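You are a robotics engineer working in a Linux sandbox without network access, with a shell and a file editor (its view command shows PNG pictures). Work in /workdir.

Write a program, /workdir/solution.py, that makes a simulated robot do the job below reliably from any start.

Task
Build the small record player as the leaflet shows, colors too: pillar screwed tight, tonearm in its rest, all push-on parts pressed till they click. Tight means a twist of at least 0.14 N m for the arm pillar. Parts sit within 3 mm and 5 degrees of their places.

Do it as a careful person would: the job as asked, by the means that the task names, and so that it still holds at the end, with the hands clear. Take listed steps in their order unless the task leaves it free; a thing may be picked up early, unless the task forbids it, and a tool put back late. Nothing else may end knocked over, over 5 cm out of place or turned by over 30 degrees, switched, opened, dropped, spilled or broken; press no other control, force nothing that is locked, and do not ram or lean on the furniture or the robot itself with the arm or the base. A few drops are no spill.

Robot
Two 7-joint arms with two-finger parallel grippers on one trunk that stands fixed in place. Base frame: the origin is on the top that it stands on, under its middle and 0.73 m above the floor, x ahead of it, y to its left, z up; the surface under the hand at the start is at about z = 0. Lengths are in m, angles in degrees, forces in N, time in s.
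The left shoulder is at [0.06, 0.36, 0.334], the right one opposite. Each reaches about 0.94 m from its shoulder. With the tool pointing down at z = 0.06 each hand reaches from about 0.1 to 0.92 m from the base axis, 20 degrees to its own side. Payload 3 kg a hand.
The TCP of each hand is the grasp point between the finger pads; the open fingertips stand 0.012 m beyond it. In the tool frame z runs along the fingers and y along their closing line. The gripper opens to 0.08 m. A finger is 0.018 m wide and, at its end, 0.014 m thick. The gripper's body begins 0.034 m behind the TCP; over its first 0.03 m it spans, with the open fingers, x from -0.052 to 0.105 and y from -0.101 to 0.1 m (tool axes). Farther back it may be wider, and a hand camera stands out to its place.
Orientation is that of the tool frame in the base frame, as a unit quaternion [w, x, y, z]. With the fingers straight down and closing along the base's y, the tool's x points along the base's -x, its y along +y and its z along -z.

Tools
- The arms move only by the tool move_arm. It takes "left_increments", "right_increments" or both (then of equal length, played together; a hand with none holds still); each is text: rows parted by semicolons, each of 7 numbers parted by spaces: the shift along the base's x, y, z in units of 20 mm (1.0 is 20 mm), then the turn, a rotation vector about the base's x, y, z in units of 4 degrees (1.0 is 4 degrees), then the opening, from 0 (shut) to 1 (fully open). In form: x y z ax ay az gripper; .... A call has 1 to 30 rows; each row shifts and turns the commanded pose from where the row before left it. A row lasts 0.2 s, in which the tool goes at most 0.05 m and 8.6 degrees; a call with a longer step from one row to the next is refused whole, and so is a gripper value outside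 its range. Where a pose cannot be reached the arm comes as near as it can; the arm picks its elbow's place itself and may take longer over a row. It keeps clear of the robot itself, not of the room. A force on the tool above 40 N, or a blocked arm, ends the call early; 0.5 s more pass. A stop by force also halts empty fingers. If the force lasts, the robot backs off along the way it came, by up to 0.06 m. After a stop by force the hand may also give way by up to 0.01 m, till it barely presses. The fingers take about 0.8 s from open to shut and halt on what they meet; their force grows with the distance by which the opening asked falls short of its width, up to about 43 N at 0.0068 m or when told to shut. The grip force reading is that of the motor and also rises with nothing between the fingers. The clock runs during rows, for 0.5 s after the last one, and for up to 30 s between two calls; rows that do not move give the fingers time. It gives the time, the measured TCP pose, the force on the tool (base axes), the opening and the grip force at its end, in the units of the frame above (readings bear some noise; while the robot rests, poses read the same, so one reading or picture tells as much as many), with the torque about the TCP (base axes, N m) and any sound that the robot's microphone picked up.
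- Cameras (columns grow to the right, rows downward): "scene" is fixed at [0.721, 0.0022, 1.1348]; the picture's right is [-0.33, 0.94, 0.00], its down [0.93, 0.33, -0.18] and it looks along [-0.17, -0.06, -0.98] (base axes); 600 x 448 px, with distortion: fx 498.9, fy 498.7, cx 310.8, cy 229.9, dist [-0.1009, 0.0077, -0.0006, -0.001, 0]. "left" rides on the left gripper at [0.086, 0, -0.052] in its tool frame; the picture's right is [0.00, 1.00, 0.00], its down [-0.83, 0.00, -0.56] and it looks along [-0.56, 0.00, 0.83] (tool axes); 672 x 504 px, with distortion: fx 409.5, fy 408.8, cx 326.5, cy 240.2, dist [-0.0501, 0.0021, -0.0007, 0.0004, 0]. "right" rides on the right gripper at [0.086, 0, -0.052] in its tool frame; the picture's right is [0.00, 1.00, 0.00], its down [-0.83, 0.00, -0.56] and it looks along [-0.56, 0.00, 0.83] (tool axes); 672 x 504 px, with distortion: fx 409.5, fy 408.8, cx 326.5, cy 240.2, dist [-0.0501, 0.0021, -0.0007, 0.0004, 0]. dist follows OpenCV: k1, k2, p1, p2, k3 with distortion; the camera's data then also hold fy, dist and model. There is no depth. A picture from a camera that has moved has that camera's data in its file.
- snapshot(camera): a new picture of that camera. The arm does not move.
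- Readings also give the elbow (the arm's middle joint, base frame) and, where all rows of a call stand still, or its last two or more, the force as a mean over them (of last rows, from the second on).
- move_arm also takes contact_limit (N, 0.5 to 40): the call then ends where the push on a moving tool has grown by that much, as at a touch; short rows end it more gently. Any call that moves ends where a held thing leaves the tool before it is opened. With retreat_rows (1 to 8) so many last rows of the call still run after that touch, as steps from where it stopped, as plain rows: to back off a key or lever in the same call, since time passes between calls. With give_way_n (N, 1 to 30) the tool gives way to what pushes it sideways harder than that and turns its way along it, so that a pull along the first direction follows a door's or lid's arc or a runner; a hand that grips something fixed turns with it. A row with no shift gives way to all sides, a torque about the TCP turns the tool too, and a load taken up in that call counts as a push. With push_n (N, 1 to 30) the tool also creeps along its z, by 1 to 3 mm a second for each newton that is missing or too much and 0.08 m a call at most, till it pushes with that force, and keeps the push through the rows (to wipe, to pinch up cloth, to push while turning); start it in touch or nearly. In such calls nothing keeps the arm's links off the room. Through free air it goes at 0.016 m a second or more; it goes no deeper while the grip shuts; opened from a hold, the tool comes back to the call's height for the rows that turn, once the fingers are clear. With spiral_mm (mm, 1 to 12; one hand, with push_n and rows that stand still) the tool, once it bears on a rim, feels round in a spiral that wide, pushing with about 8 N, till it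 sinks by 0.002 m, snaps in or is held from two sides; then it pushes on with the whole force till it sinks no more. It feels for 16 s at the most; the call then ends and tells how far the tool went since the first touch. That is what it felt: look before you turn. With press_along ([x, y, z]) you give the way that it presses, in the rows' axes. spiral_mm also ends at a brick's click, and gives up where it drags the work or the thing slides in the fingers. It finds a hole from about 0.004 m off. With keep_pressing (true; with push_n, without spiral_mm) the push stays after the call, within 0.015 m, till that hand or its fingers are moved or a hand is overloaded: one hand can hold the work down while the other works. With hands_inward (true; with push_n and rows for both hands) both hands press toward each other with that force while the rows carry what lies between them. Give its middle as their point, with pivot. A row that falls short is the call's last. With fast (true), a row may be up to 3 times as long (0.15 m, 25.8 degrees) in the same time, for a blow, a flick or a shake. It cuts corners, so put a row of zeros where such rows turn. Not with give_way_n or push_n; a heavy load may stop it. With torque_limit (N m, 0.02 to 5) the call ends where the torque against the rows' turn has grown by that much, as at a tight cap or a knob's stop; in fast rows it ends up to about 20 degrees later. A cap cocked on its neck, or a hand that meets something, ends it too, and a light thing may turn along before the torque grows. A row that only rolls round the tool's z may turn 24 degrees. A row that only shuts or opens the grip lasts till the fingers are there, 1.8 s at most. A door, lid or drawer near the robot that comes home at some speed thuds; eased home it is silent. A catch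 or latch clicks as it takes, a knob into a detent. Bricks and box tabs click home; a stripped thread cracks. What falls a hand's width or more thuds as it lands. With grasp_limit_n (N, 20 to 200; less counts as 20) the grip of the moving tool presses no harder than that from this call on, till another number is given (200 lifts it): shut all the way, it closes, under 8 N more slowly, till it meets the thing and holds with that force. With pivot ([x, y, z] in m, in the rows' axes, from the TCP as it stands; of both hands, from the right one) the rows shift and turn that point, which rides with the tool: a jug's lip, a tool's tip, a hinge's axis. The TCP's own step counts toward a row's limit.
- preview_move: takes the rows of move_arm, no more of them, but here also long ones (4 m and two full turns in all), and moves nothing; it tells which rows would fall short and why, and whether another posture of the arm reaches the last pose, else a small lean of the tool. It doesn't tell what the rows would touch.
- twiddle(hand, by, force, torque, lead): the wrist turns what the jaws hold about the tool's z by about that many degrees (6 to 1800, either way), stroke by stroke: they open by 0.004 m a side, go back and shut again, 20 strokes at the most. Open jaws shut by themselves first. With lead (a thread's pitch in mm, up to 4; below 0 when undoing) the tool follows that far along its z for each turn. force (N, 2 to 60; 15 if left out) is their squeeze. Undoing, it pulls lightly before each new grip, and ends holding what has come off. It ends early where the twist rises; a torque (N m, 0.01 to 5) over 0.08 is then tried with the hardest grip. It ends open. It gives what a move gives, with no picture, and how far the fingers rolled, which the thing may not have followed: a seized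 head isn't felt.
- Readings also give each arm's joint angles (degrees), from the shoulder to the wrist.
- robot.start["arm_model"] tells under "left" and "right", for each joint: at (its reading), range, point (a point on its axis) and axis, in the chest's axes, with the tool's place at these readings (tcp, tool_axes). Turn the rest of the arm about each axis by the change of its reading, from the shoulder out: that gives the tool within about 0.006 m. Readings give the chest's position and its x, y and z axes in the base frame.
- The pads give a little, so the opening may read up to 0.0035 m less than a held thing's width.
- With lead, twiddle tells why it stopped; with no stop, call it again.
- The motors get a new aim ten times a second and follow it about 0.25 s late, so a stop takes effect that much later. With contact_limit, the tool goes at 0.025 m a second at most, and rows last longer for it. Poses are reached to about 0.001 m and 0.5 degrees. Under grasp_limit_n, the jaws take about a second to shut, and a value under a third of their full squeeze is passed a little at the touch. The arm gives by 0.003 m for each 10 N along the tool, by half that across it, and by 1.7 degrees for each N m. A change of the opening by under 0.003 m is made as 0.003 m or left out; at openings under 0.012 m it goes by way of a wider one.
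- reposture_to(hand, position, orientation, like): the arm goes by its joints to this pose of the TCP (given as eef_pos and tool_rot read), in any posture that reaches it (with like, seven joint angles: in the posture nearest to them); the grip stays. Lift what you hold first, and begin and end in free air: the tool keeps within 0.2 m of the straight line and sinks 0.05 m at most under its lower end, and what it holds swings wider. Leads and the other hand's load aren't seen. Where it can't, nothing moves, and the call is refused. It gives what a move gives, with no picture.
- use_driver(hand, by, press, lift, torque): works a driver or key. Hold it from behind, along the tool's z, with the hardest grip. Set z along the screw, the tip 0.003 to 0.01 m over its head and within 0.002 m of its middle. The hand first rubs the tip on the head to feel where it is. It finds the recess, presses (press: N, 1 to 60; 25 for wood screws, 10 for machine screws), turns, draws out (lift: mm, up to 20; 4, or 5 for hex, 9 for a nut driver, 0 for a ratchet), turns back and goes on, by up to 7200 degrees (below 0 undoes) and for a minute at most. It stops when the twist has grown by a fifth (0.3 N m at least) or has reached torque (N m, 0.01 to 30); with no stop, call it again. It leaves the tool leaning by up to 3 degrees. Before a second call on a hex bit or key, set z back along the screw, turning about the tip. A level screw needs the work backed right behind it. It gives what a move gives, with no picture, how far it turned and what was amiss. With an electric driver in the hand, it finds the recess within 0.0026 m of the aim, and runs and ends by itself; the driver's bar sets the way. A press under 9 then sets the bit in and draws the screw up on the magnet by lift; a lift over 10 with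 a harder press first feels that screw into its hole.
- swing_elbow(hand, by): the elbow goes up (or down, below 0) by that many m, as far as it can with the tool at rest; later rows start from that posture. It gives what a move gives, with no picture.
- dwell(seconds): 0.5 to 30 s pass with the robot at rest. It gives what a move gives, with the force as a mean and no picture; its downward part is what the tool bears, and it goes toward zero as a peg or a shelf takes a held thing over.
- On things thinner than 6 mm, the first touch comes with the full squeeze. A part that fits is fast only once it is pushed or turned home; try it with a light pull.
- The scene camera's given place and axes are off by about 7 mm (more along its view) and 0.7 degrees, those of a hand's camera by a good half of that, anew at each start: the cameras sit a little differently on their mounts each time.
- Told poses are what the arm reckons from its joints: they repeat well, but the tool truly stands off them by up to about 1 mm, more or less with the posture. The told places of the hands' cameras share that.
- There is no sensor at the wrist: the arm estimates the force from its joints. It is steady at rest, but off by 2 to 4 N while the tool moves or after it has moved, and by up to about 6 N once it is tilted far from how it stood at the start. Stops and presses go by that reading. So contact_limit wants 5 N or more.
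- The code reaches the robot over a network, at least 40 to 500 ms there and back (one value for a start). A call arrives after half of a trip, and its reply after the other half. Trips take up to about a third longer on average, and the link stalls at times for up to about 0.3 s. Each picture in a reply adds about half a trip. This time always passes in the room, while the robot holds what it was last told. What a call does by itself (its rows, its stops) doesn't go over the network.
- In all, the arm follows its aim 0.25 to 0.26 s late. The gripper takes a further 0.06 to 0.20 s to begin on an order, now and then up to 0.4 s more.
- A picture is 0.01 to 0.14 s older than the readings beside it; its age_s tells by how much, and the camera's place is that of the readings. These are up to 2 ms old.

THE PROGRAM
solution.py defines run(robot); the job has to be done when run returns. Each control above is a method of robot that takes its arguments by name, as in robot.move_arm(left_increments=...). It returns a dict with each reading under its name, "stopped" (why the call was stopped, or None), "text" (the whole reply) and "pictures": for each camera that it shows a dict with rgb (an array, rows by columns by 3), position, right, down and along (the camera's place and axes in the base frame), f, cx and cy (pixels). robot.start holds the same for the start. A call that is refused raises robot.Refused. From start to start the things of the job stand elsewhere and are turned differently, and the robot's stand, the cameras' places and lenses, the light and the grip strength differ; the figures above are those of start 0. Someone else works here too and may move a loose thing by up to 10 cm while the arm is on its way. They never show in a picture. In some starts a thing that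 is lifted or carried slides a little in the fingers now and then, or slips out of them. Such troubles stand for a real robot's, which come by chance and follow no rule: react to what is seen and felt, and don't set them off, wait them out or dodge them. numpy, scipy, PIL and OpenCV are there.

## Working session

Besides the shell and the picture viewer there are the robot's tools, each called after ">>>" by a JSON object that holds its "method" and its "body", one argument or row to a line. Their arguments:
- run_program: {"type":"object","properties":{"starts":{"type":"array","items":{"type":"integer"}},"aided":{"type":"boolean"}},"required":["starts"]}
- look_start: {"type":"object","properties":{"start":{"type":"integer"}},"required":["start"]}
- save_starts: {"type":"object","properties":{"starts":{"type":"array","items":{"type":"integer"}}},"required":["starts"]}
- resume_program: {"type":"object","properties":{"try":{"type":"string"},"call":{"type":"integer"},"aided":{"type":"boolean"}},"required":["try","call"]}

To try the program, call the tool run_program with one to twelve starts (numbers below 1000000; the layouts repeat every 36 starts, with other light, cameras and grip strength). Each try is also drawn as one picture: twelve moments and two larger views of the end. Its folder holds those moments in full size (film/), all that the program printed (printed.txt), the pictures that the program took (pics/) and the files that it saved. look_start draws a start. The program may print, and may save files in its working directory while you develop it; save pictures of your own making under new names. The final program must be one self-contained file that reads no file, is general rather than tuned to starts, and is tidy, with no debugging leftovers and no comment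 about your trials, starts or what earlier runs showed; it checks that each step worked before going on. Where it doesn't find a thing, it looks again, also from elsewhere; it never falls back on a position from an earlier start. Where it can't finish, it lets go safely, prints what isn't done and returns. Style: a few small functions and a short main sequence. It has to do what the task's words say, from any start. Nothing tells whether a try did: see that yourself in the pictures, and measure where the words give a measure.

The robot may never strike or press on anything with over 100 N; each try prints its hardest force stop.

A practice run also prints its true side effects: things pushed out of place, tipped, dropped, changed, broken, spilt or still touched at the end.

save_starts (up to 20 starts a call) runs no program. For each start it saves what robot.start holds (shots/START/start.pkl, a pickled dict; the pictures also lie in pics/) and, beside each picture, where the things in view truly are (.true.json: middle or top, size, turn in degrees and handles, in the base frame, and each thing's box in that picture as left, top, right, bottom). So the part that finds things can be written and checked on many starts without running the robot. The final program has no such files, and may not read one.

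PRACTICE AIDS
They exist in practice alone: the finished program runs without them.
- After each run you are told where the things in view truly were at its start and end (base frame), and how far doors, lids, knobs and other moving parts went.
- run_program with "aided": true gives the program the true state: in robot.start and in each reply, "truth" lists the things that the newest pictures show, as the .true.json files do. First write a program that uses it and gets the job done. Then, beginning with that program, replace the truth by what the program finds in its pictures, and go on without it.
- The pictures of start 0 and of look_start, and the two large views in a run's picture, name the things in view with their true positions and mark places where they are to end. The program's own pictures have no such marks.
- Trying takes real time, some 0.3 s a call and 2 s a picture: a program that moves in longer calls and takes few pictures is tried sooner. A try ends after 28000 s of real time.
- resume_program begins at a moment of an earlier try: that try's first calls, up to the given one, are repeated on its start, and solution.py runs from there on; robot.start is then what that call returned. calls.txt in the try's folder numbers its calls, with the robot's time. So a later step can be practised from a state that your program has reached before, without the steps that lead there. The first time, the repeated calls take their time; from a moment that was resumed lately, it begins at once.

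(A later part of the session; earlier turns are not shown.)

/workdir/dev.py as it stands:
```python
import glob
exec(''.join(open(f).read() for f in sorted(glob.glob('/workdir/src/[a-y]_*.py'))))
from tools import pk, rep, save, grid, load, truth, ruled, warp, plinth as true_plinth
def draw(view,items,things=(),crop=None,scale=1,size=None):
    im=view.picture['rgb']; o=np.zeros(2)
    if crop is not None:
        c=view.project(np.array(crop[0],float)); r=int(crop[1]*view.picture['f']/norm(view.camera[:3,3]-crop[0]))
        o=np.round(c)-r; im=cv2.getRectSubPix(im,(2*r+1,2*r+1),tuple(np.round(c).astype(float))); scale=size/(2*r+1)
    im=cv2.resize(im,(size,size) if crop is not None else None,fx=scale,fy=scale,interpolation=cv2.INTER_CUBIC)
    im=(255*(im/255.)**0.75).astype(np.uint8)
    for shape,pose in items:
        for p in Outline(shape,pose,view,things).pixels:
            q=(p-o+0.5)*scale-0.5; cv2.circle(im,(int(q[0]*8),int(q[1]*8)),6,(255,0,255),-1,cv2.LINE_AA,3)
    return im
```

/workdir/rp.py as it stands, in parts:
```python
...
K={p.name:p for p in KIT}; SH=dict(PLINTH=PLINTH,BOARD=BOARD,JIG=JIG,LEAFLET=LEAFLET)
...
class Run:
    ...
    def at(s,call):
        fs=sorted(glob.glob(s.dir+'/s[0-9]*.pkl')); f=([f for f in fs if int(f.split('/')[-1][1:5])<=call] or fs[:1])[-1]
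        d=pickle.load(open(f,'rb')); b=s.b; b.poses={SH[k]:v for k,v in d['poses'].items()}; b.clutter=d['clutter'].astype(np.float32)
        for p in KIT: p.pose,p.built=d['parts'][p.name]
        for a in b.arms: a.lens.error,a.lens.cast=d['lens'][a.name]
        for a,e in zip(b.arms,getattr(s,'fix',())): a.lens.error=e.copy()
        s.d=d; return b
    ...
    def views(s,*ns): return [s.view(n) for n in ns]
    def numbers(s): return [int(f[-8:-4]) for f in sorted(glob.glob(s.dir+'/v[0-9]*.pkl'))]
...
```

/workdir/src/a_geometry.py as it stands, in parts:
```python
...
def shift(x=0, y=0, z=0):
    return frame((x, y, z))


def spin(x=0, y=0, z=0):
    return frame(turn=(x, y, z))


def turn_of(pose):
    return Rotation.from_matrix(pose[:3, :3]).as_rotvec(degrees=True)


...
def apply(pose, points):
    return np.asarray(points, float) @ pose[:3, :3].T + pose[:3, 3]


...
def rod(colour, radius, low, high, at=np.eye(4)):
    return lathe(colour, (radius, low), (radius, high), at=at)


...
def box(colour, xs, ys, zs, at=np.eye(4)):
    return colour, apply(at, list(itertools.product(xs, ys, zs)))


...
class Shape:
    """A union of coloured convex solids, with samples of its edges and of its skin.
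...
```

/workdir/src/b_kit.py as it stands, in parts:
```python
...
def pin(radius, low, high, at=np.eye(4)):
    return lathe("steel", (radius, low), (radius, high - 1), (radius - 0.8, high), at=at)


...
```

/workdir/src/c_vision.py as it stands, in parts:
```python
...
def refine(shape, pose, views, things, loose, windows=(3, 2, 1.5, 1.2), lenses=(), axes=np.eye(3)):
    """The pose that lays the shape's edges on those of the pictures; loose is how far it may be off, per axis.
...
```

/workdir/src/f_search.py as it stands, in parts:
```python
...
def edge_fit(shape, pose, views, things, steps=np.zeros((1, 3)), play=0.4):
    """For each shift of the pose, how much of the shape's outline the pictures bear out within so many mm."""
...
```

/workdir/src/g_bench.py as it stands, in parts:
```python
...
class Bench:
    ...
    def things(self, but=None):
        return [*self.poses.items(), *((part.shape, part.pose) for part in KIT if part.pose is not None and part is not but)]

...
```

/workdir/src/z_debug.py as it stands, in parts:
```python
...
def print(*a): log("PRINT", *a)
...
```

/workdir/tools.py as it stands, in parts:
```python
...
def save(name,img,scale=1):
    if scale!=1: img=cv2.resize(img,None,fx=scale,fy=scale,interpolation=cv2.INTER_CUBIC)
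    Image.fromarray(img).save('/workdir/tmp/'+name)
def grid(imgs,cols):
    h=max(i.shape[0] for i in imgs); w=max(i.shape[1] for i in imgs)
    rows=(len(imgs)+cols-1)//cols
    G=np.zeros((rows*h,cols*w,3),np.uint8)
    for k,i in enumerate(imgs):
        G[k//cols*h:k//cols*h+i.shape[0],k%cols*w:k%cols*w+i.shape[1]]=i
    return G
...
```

```bash
cd /workdir && export OMP_NUM_THREADS=1 OPENBLAS_NUM_THREADS=1 && W=230 ./lg 014_start81 counterweight; cat t_leaf.py | head -30; ls runs/014_start81/film | head -20; cat runs/014_start81/printed.txt | tail -20 | cut -c1-600
```

```text
==== counterweight #492 wall 2627
locate fit 1.19 [686.2 384.8 8.9] t0 y-6 TRUE d[-0.2 0.2 0.6] t0 y-78.0
plan_for left FINAL lean 0>0 room 22,8 worth 5.0 grasp [0. 0. 13.9] goal [428.8 55.5 80.] t0 y0
 #505 l move {'cl': 9} p[686.2 384.3 22.7] w33.8 F[1.3 -0.1 2.4] Tz0.12 
seen_in_hand v507 change [-0.6 0. 0.][0. 0.6 0.1] fit 0.92 TRUE d[-0.6 -0.1 0.8] t0 y-78.0
seen_in_hand v511 change [-0.8 0. 0.4][0. -0.7 0.3] fit 1.03 TRUE d[-0.8 0. 0.6] t0 y-72.0
slide 0.10
refit 1 [-1. -0.1 -0.][-0. -0. 0.]
insert to [427.9 55.4 93.7]
 #513 l move {'cl': 7} p[428.1 55.2 94.3] w17.5 F[5.5 1.6 2.3] Tz0.07 
 #514 l move {'cl': 16} p[428.3 55. 94.2] w17.5 F[1.8 0.7 1.8] Tz0.05 row 9: CONTACT
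 #515 l move {'cl': 26} p[428.1 55.1 93.2] w17.5 F[3.9 1.6 0.8] Tz0.03 row 14: CONTACT
 #516 l move {'cl': 35} p[428.7 55. 87.5] w17.8 F[-2.3 4.2 18.4] Tz0.21 
inserted: off [0.8 -0.4 -6.2] clicks 0
refit 4 [0.8 0.2 0.][0. 0. 0.]
seat_error fit 1.13 [0.6 -0.5 1.5][-0.9 0.1 -1.2] TRUE d[0.4 -0.5 1.5] t0 y-72.0
 #531 l move {'cl': 7} p[429.1 55.2 106.6] w7.5 F[0.6 3.4 0.9] Tz0.14 
 #532 l move {'cl': 16} p[429.9 54.5 106.1] w7.5 F[0.3 3.4 0.3] Tz-0.03 row 12: CONTACT
 #533 l move {'cl': 26} p[429.8 54.5 105.7] w7.3 F[0.8 3.3 1.5] Tz0.00 row 15: CONTACT
 #534 l move {'cl': 35} p[429.2 55.1 105.8] w7.5 F[-0.2 1.4 5.3] Tz-0.03 row 18: CONTACT
refit 4 [0.2 -0. -0.][0. 0. 0.]
seat_error fit 1.12 [0.4 -0.3 1.2][0.4 -0.2 -1.3] TRUE d[0.2 -0.4 1.5] t0 y-70.0
from sv import *
ims=[];out={}
for s in STARTS:
    V,T,lens,B=calibrated(s)
    views=[V['o_left'],V['o_right']]
    t0=time.time()
    m=overhead(views,45); c,P=rectangle(m['teal']+m['mat'],((-100,-170),(100,170)),((-135,-205),(135,205)),range(-6,7,3))
    P=shift(z=45.3)@P
    balance(V,lens,P)
    m=overhead(views,0); c2,L=rectangle(m['white'],((-40,-210),(0,210)),((-40,-240),(25,240)),range(-24,25,3))
    L2=refine(LEAFLET,L,list(V.values()),[(PLINTH,B)],(8,8,3,.01,3,3),(10,6,3,2))
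    print(s,'%.2f'%c,(P-B)[:2,3],turn_of(P)[2].round(),'%.2f'%c2,L[:3,3],turn_of(L)[2].round(),L2[:3,3],turn_of(L2),'%.2f %.1fs'%(edge_fit(LEAFLET,L2,views,[]),time.time()-t0))
    if s in(37,38,54,63): ims+=[draw(v,[(LEAFLET,L2)]) for v in views]
save('a.png',grid(ims,4),.5)
00_0s.png
01_59s.png
02_117s.png
03_189s.png
04_301s.png
05_466s.png
06_641s.png
07_886s.png
08_1139s.png
09_1406s.png
10_1641s.png
11_2014s.png
not built: ['grille']
```

```bash
cd /workdir && export OMP_NUM_THREADS=1 OPENBLAS_NUM_THREADS=1 && rm -f tmp/*.png; cat > t2.py <<'EOF'
from rp import *
R=Run('014_start81'); b=R.at(560); p=K['counterweight']
ns=[n for n in R.numbers() if 534<n<546]; print(ns)
ims=[draw(v,[],crop=(p.centre,26),size=400) for v in R.views(*ns[:4])]+[draw(v,[(p.shape,p.pose),(K['tonearm'].shape,K['tonearm'].pose)],crop=(p.centre,26),size=400) for v in R.views(*ns[:4])]
save('a.png',grid(ims,4))
EOF
python t2.py; ls runs | head -20 | tr '\n' ' '; ls runs/004*/ | head -30 | tr '\n' ' '; ls runs/00[1-5]*/pics | head -40 | tr '\n' ' '
```

```text
[538, 540, 542, 544]
002_start1 004_start0 005_start0 006_start0 007_start0 008_start0 009_start1 009_start27 010_start36 010_start37 010_start38 010_start39 010_start40 010_start41 010_start42 010_start43 010_start44 010_start45 010_start46 010_start47 calls.txt film film.png pics printed.txt solution.py v00.pkl v01.pkl v02.pkl v03.pkl v04.pkl v05.pkl runs/002_start1/pics: 000_left.json 000_left.png 000_right.json 000_right.png 000_scene.json 000_scene.png  runs/004_start0/pics: 000_left.json 000_left.png 000_right.json 000_right.png 000_scene.json 000_scene.png 005_left.json 005_left.png 007_left.json 007_left.png 011_left.json 011_left.png 014_left.json 014_left.png 017_left.json 017_left.png 021_left.json 021_left.png  runs/005_start0/pics: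 000_left.json 000_left.png 000_right.json 000_right.png 000_scene.json 000_scene.png 006_left.json 006_left.png 008_left.json 008_left.png 011_left.json 
```

View /workdir/tmp/a.png

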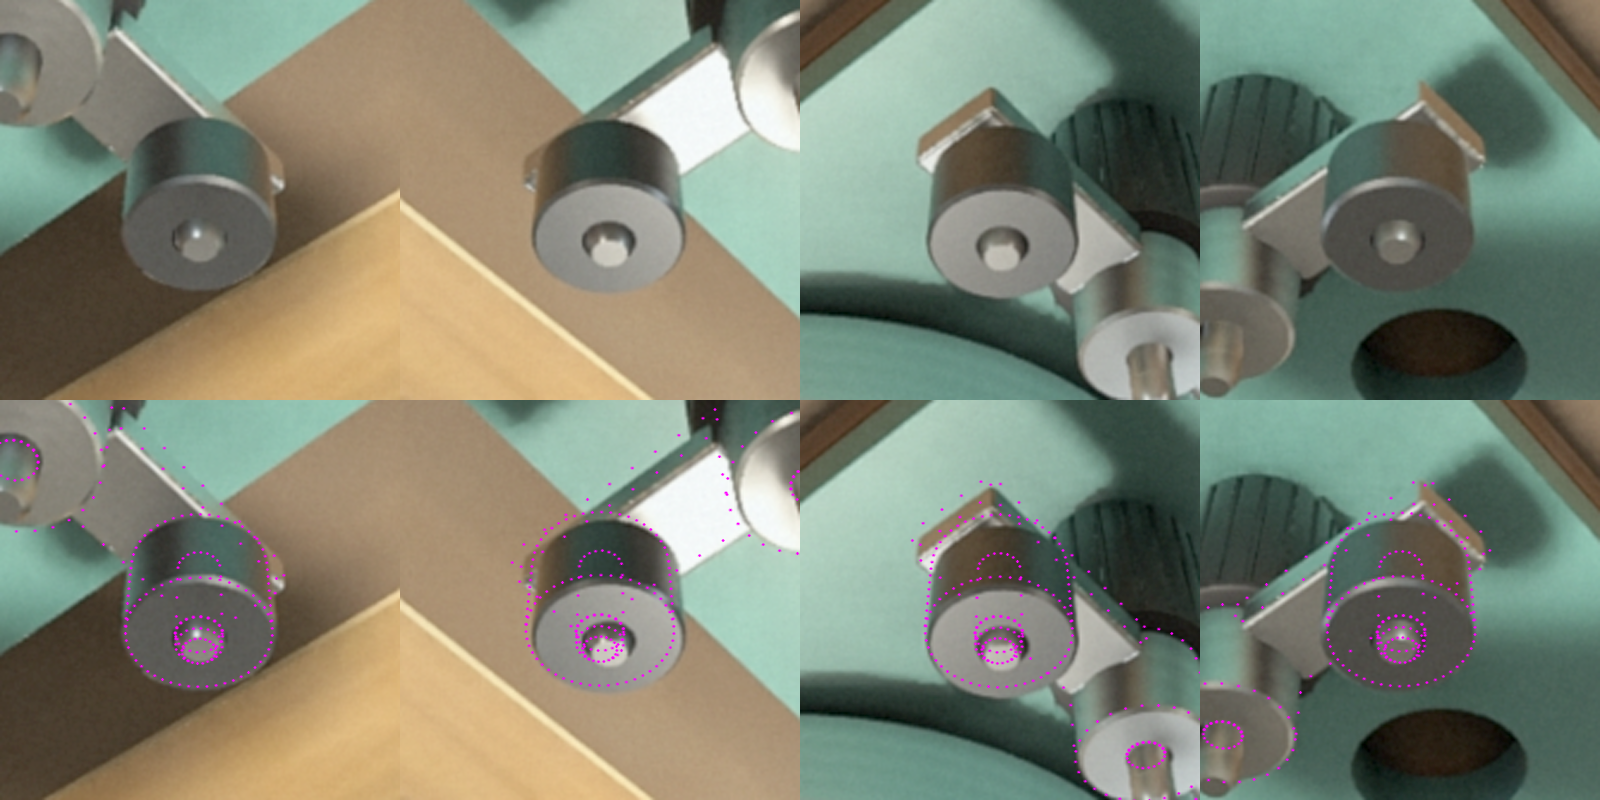

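View /workdir/runs/014_start81/film.png

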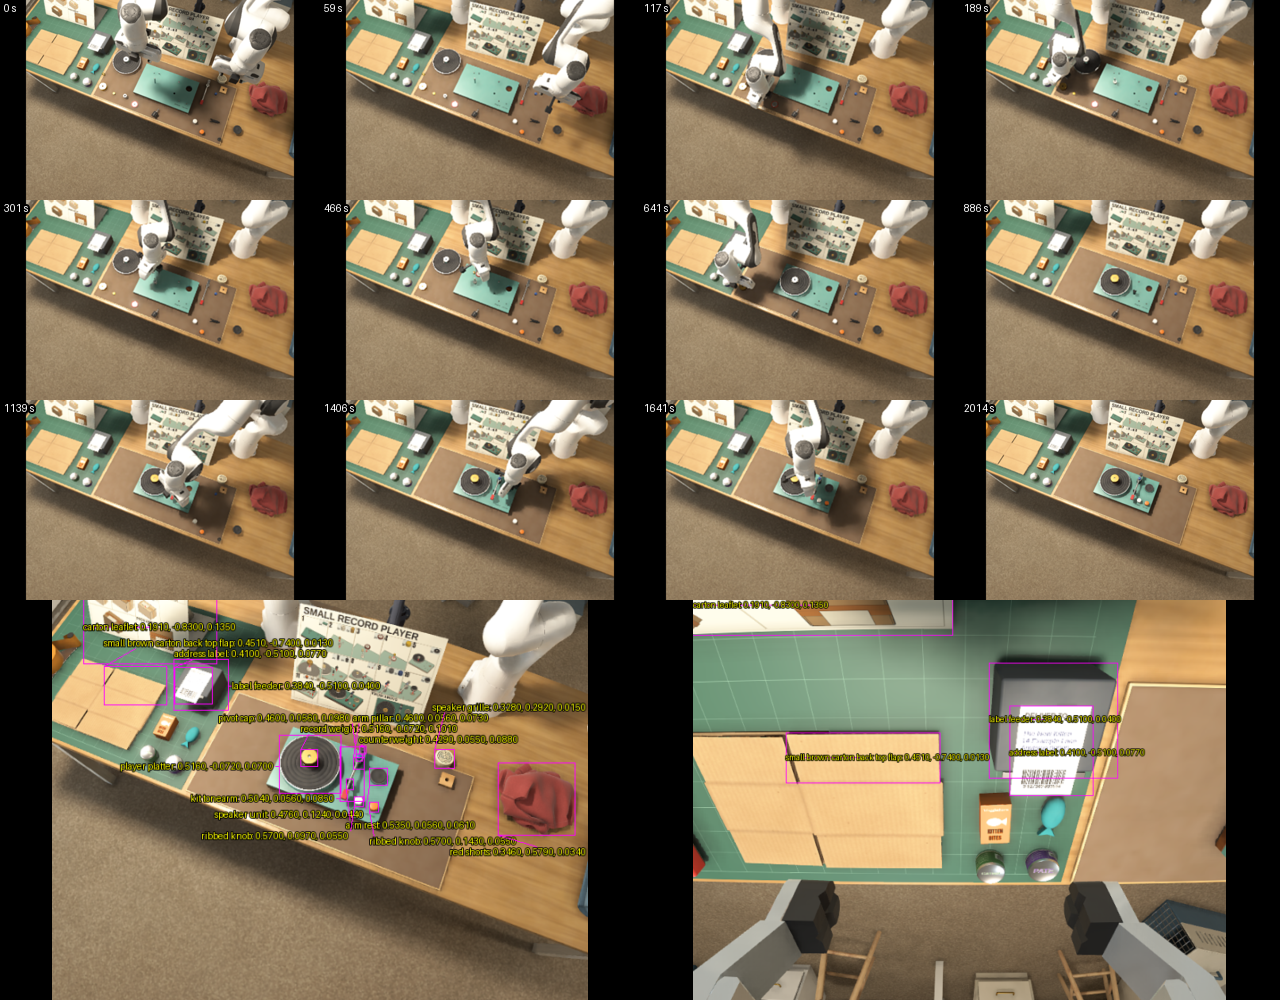

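```bash
cd /workdir && export OMP_NUM_THREADS=1 OPENBLAS_NUM_THREADS=1 && rm -f tmp/*.png; python - <<'EOF'
import glob,cv2,numpy as np
from tools import *
fs=sorted(glob.glob('runs/005_start0/pics/*_left.png')+glob.glob('runs/005_start0/pics/*_right.png')); print(fs)
save('a.png',grid([cv2.imread(f)[...,::-1] for f in fs[2:14]],4),.5)
EOF
cat > t2.py <<'EOF'
from rp import *
R=Run('014_start81'); b=R.at(492); p=K['tonearm']
V=R.views(*[n for n in R.numbers() if 482<n<493]); print(len(V))
def mk(x0=-42,w=7,h=5,top=21,r=2.9,hub=16,px=-32): return Shape(box("red", (102, 128), (-7.5, 7.5), (0, 13)), rod("steel", 10, 0, hub),rod("steel", 3.9, 9, 102, shift(z=8) @ spin(y=90)), box("steel", (x0, -7), (-w, w), (0, h)), pin(r, h, top, shift(px)),spacing=1.5)
th=[t for t in b.things(p)]
P=refine(mk(),p.pose,V,th,(1,1,1,1,1,2)); print(inv(p.pose)@P)
cur=dict(x0=-42,w=7,h=5,top=21,r=2.9,hub=16,px=-32)
for it in range(2):
  for k,st in dict(x0=.5,w=.4,h=.5,top=.5,r=.15,hub=.4,px=.4).items():
    c=[(edge_fit(mk(**{**cur,k:cur[k]+d*st}),P,V,th,play=.15)[0],cur[k]+d*st) for d in range(-3,4)]; cur[k]=max(c)[1]
  P=refine(mk(**cur),P,V,th,(1,1,1,1,1,2)); print(cur,max(c)[0],(inv(p.pose)@P)[:3,3],turn_of(P))
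EOF
python t2.py
```

```text
['runs/005_start0/pics/000_left.png', 'runs/005_start0/pics/000_right.png', 'runs/005_start0/pics/006_left.png', 'runs/005_start0/pics/008_left.png', 'runs/005_start0/pics/011_left.png', 'runs/005_start0/pics/013_left.png', 'runs/005_start0/pics/015_left.png', 'runs/005_start0/pics/018_left.png', 'runs/005_start0/pics/020_left.png', 'runs/005_start0/pics/025_left.png', 'runs/005_start0/pics/028_left.png', 'runs/005_start0/pics/030_left.png', 'runs/005_start0/pics/033_left.png']
4
[[ 1.    0.01  0.01 -0.43]
 [-0.01  1.    0.    0.22]
 [-0.01 -0.    1.    0.41]
 [ 0.    0.    0.    1.  ]]
{'x0': -43.5, 'w': 8.2, 'h': 4.0, 'top': 19.5, 'r': 2.45, 'hub': 17.2, 'px': -31.2} 0.017871409237479596 [-1.04 -3.   -0.01] [-0.2   0.69  1.91]
{'x0': -44.5, 'w': 8.2, 'h': 2.5, 'top': 20.5, 'r': 2.0, 'hub': 16.8, 'px': -31.599999999999998} 0.05609754783372023 [-1.79 -5.46 -0.11] [-0.25  1.27  3.59]
```

View /workdir/tmp/a.png

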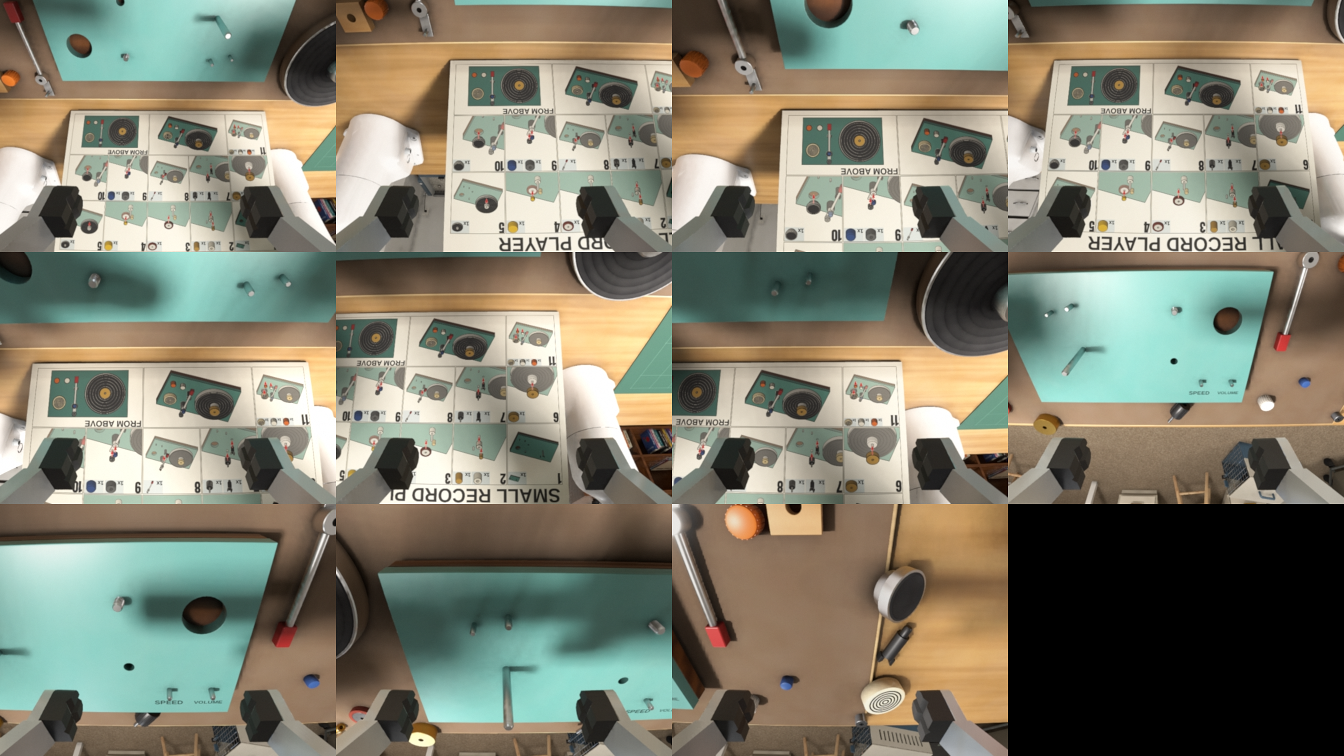

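```bash
cd /workdir && export OMP_NUM_THREADS=1 OPENBLAS_NUM_THREADS=1 && rm -f tmp/*.png; sed -i 's/b=R.at(492)/b=R.at(505)/' t2.py; cat >> t2.py <<'EOF'
save('a.png',grid([draw(v,[(mk(**cur),P)],crop=(apply(P,(-15,0,8)),36),size=400) for v in V]+[draw(v,[(mk(**cur),P)],crop=(apply(P,(95,0,8)),45),size=400) for v in V],4))
EOF
python t2.py; W=200 ./lg 014_start81 tonearm;  W=200 ./lg 014_start76 tonearm; W=200 ./lg 014_start82 tonearm
```

```text
4
[[ 1.   -0.    0.01 -0.65]
 [ 0.    1.    0.    0.11]
 [-0.01 -0.    1.    0.28]
 [ 0.    0.    0.    1.  ]]
{'x0': -42.5, 'w': 5.8, 'h': 5.5, 'top': 20.5, 'r': 2.9, 'hub': 15.2, 'px': -32.0} 0.7813929557226422 [-0.68  0.11  0.34] [-0.47  0.49  0.29]
{'x0': -42.5, 'w': 5.8, 'h': 5.5, 'top': 20.5, 'r': 2.9, 'hub': 15.2, 'px': -32.0} 0.7829914875131047 [-0.68  0.1   0.35] [-0.55  0.5   0.29]
==== tonearm #460 wall 2526
locate fit 1.28 [403. 221.8 8.8] t0 y0 TRUE d[1. 0.1 0.8] t0 y90.0
plan_for left FINAL lean 0>0 room 6,8 worth 6.5 grasp [0. 0. 13.9] goal [460.6 55.5 75.] t0 y0
 #473 l move {'cl': 9} p[403.5 221.7 22.3] w32.9 F[1.1 2.1 2.6] Tz0.04 
seen_in_hand v475 change [-1.9 -0.1 0.2][0. 0.1 -0.2] fit 1.06 TRUE d[0.6 0.5 0.9] t0 y90.0
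seen_in_hand v479 change [0.2 -0. -0.1][-0. 0.2 -0.1] fit 0.97 TRUE d[-1.1 0.8 0.9] t0 y90.0
slide 0.21
refit 1 [0. 0.2 0.][-0. 0. -0.]
insert to [461.2 55.7 88.5]
 #481 l move {'cl': 7} p[460.6 56.2 88.3] w19.3 F[1.4 1.9 1.4] Tz0.23 row 16: CONTACT
inserted: off [-0.6 0.5 -0.2] clicks 0
refit 4 [0.1 -0.2 -0.][-0. 0. -0.]
seat_error fit 1.18 [-0.6 0.1 0.2][-0.1 0.3 0.2] TRUE d[0.2 0.4 0.6] t0 y90.0
==== tonearm #497 wall 2469
locate fit 1.33 [406.4 248.2 8.2] t0 y1 TRUE d[-0.4 -0. 1.4] t0 y91.0
plan_for left FINAL lean 0>0 room 6,8 worth 6.5 grasp [0. 0. 13.9] goal [462.3 55.1 74.5] t0 y-0
 #511 l move {'cl': 9} p[406.6 248. 21.8] w33.1 F[-0.8 0. 0.2] Tz-0.10 
 #512 l move p[406.5 248.1 21.8] w19.2 F[-0.6 0.1 0.1] Tz-0.09 
seen_in_hand v513 change [-1. -0.1 0.1][0. 0.1 -0.2] fit 1.17 TRUE d[-1.1 0.5 1.5] t0 y91.0
seen_in_hand v517 change [0. 0.1 0.][0. 0. 0.1] fit 1.10 TRUE d[-1.6 0.7 1.3] t0 y90.0
slide 0.09
refit 1 [-0.1 -0.1 -0.][-0. 0. -0.]
insert to [462.4 55. 88.2]
 #519 l move {'cl': 7} p[462.4 55. 87.6] w19.2 F[-4.8 0.9 2.] Tz-0.14 
inserted: off [0. 0. -0.6] clicks 0
refit 4 [0.1 0.2 -0.][-0. -0. 0.]
seat_error fit 1.20 [-0.6 -0.4 -0.1][-2.2 0.3 -0.3] TRUE d[-0.3 -0.1 1.] t0 y90.0
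```

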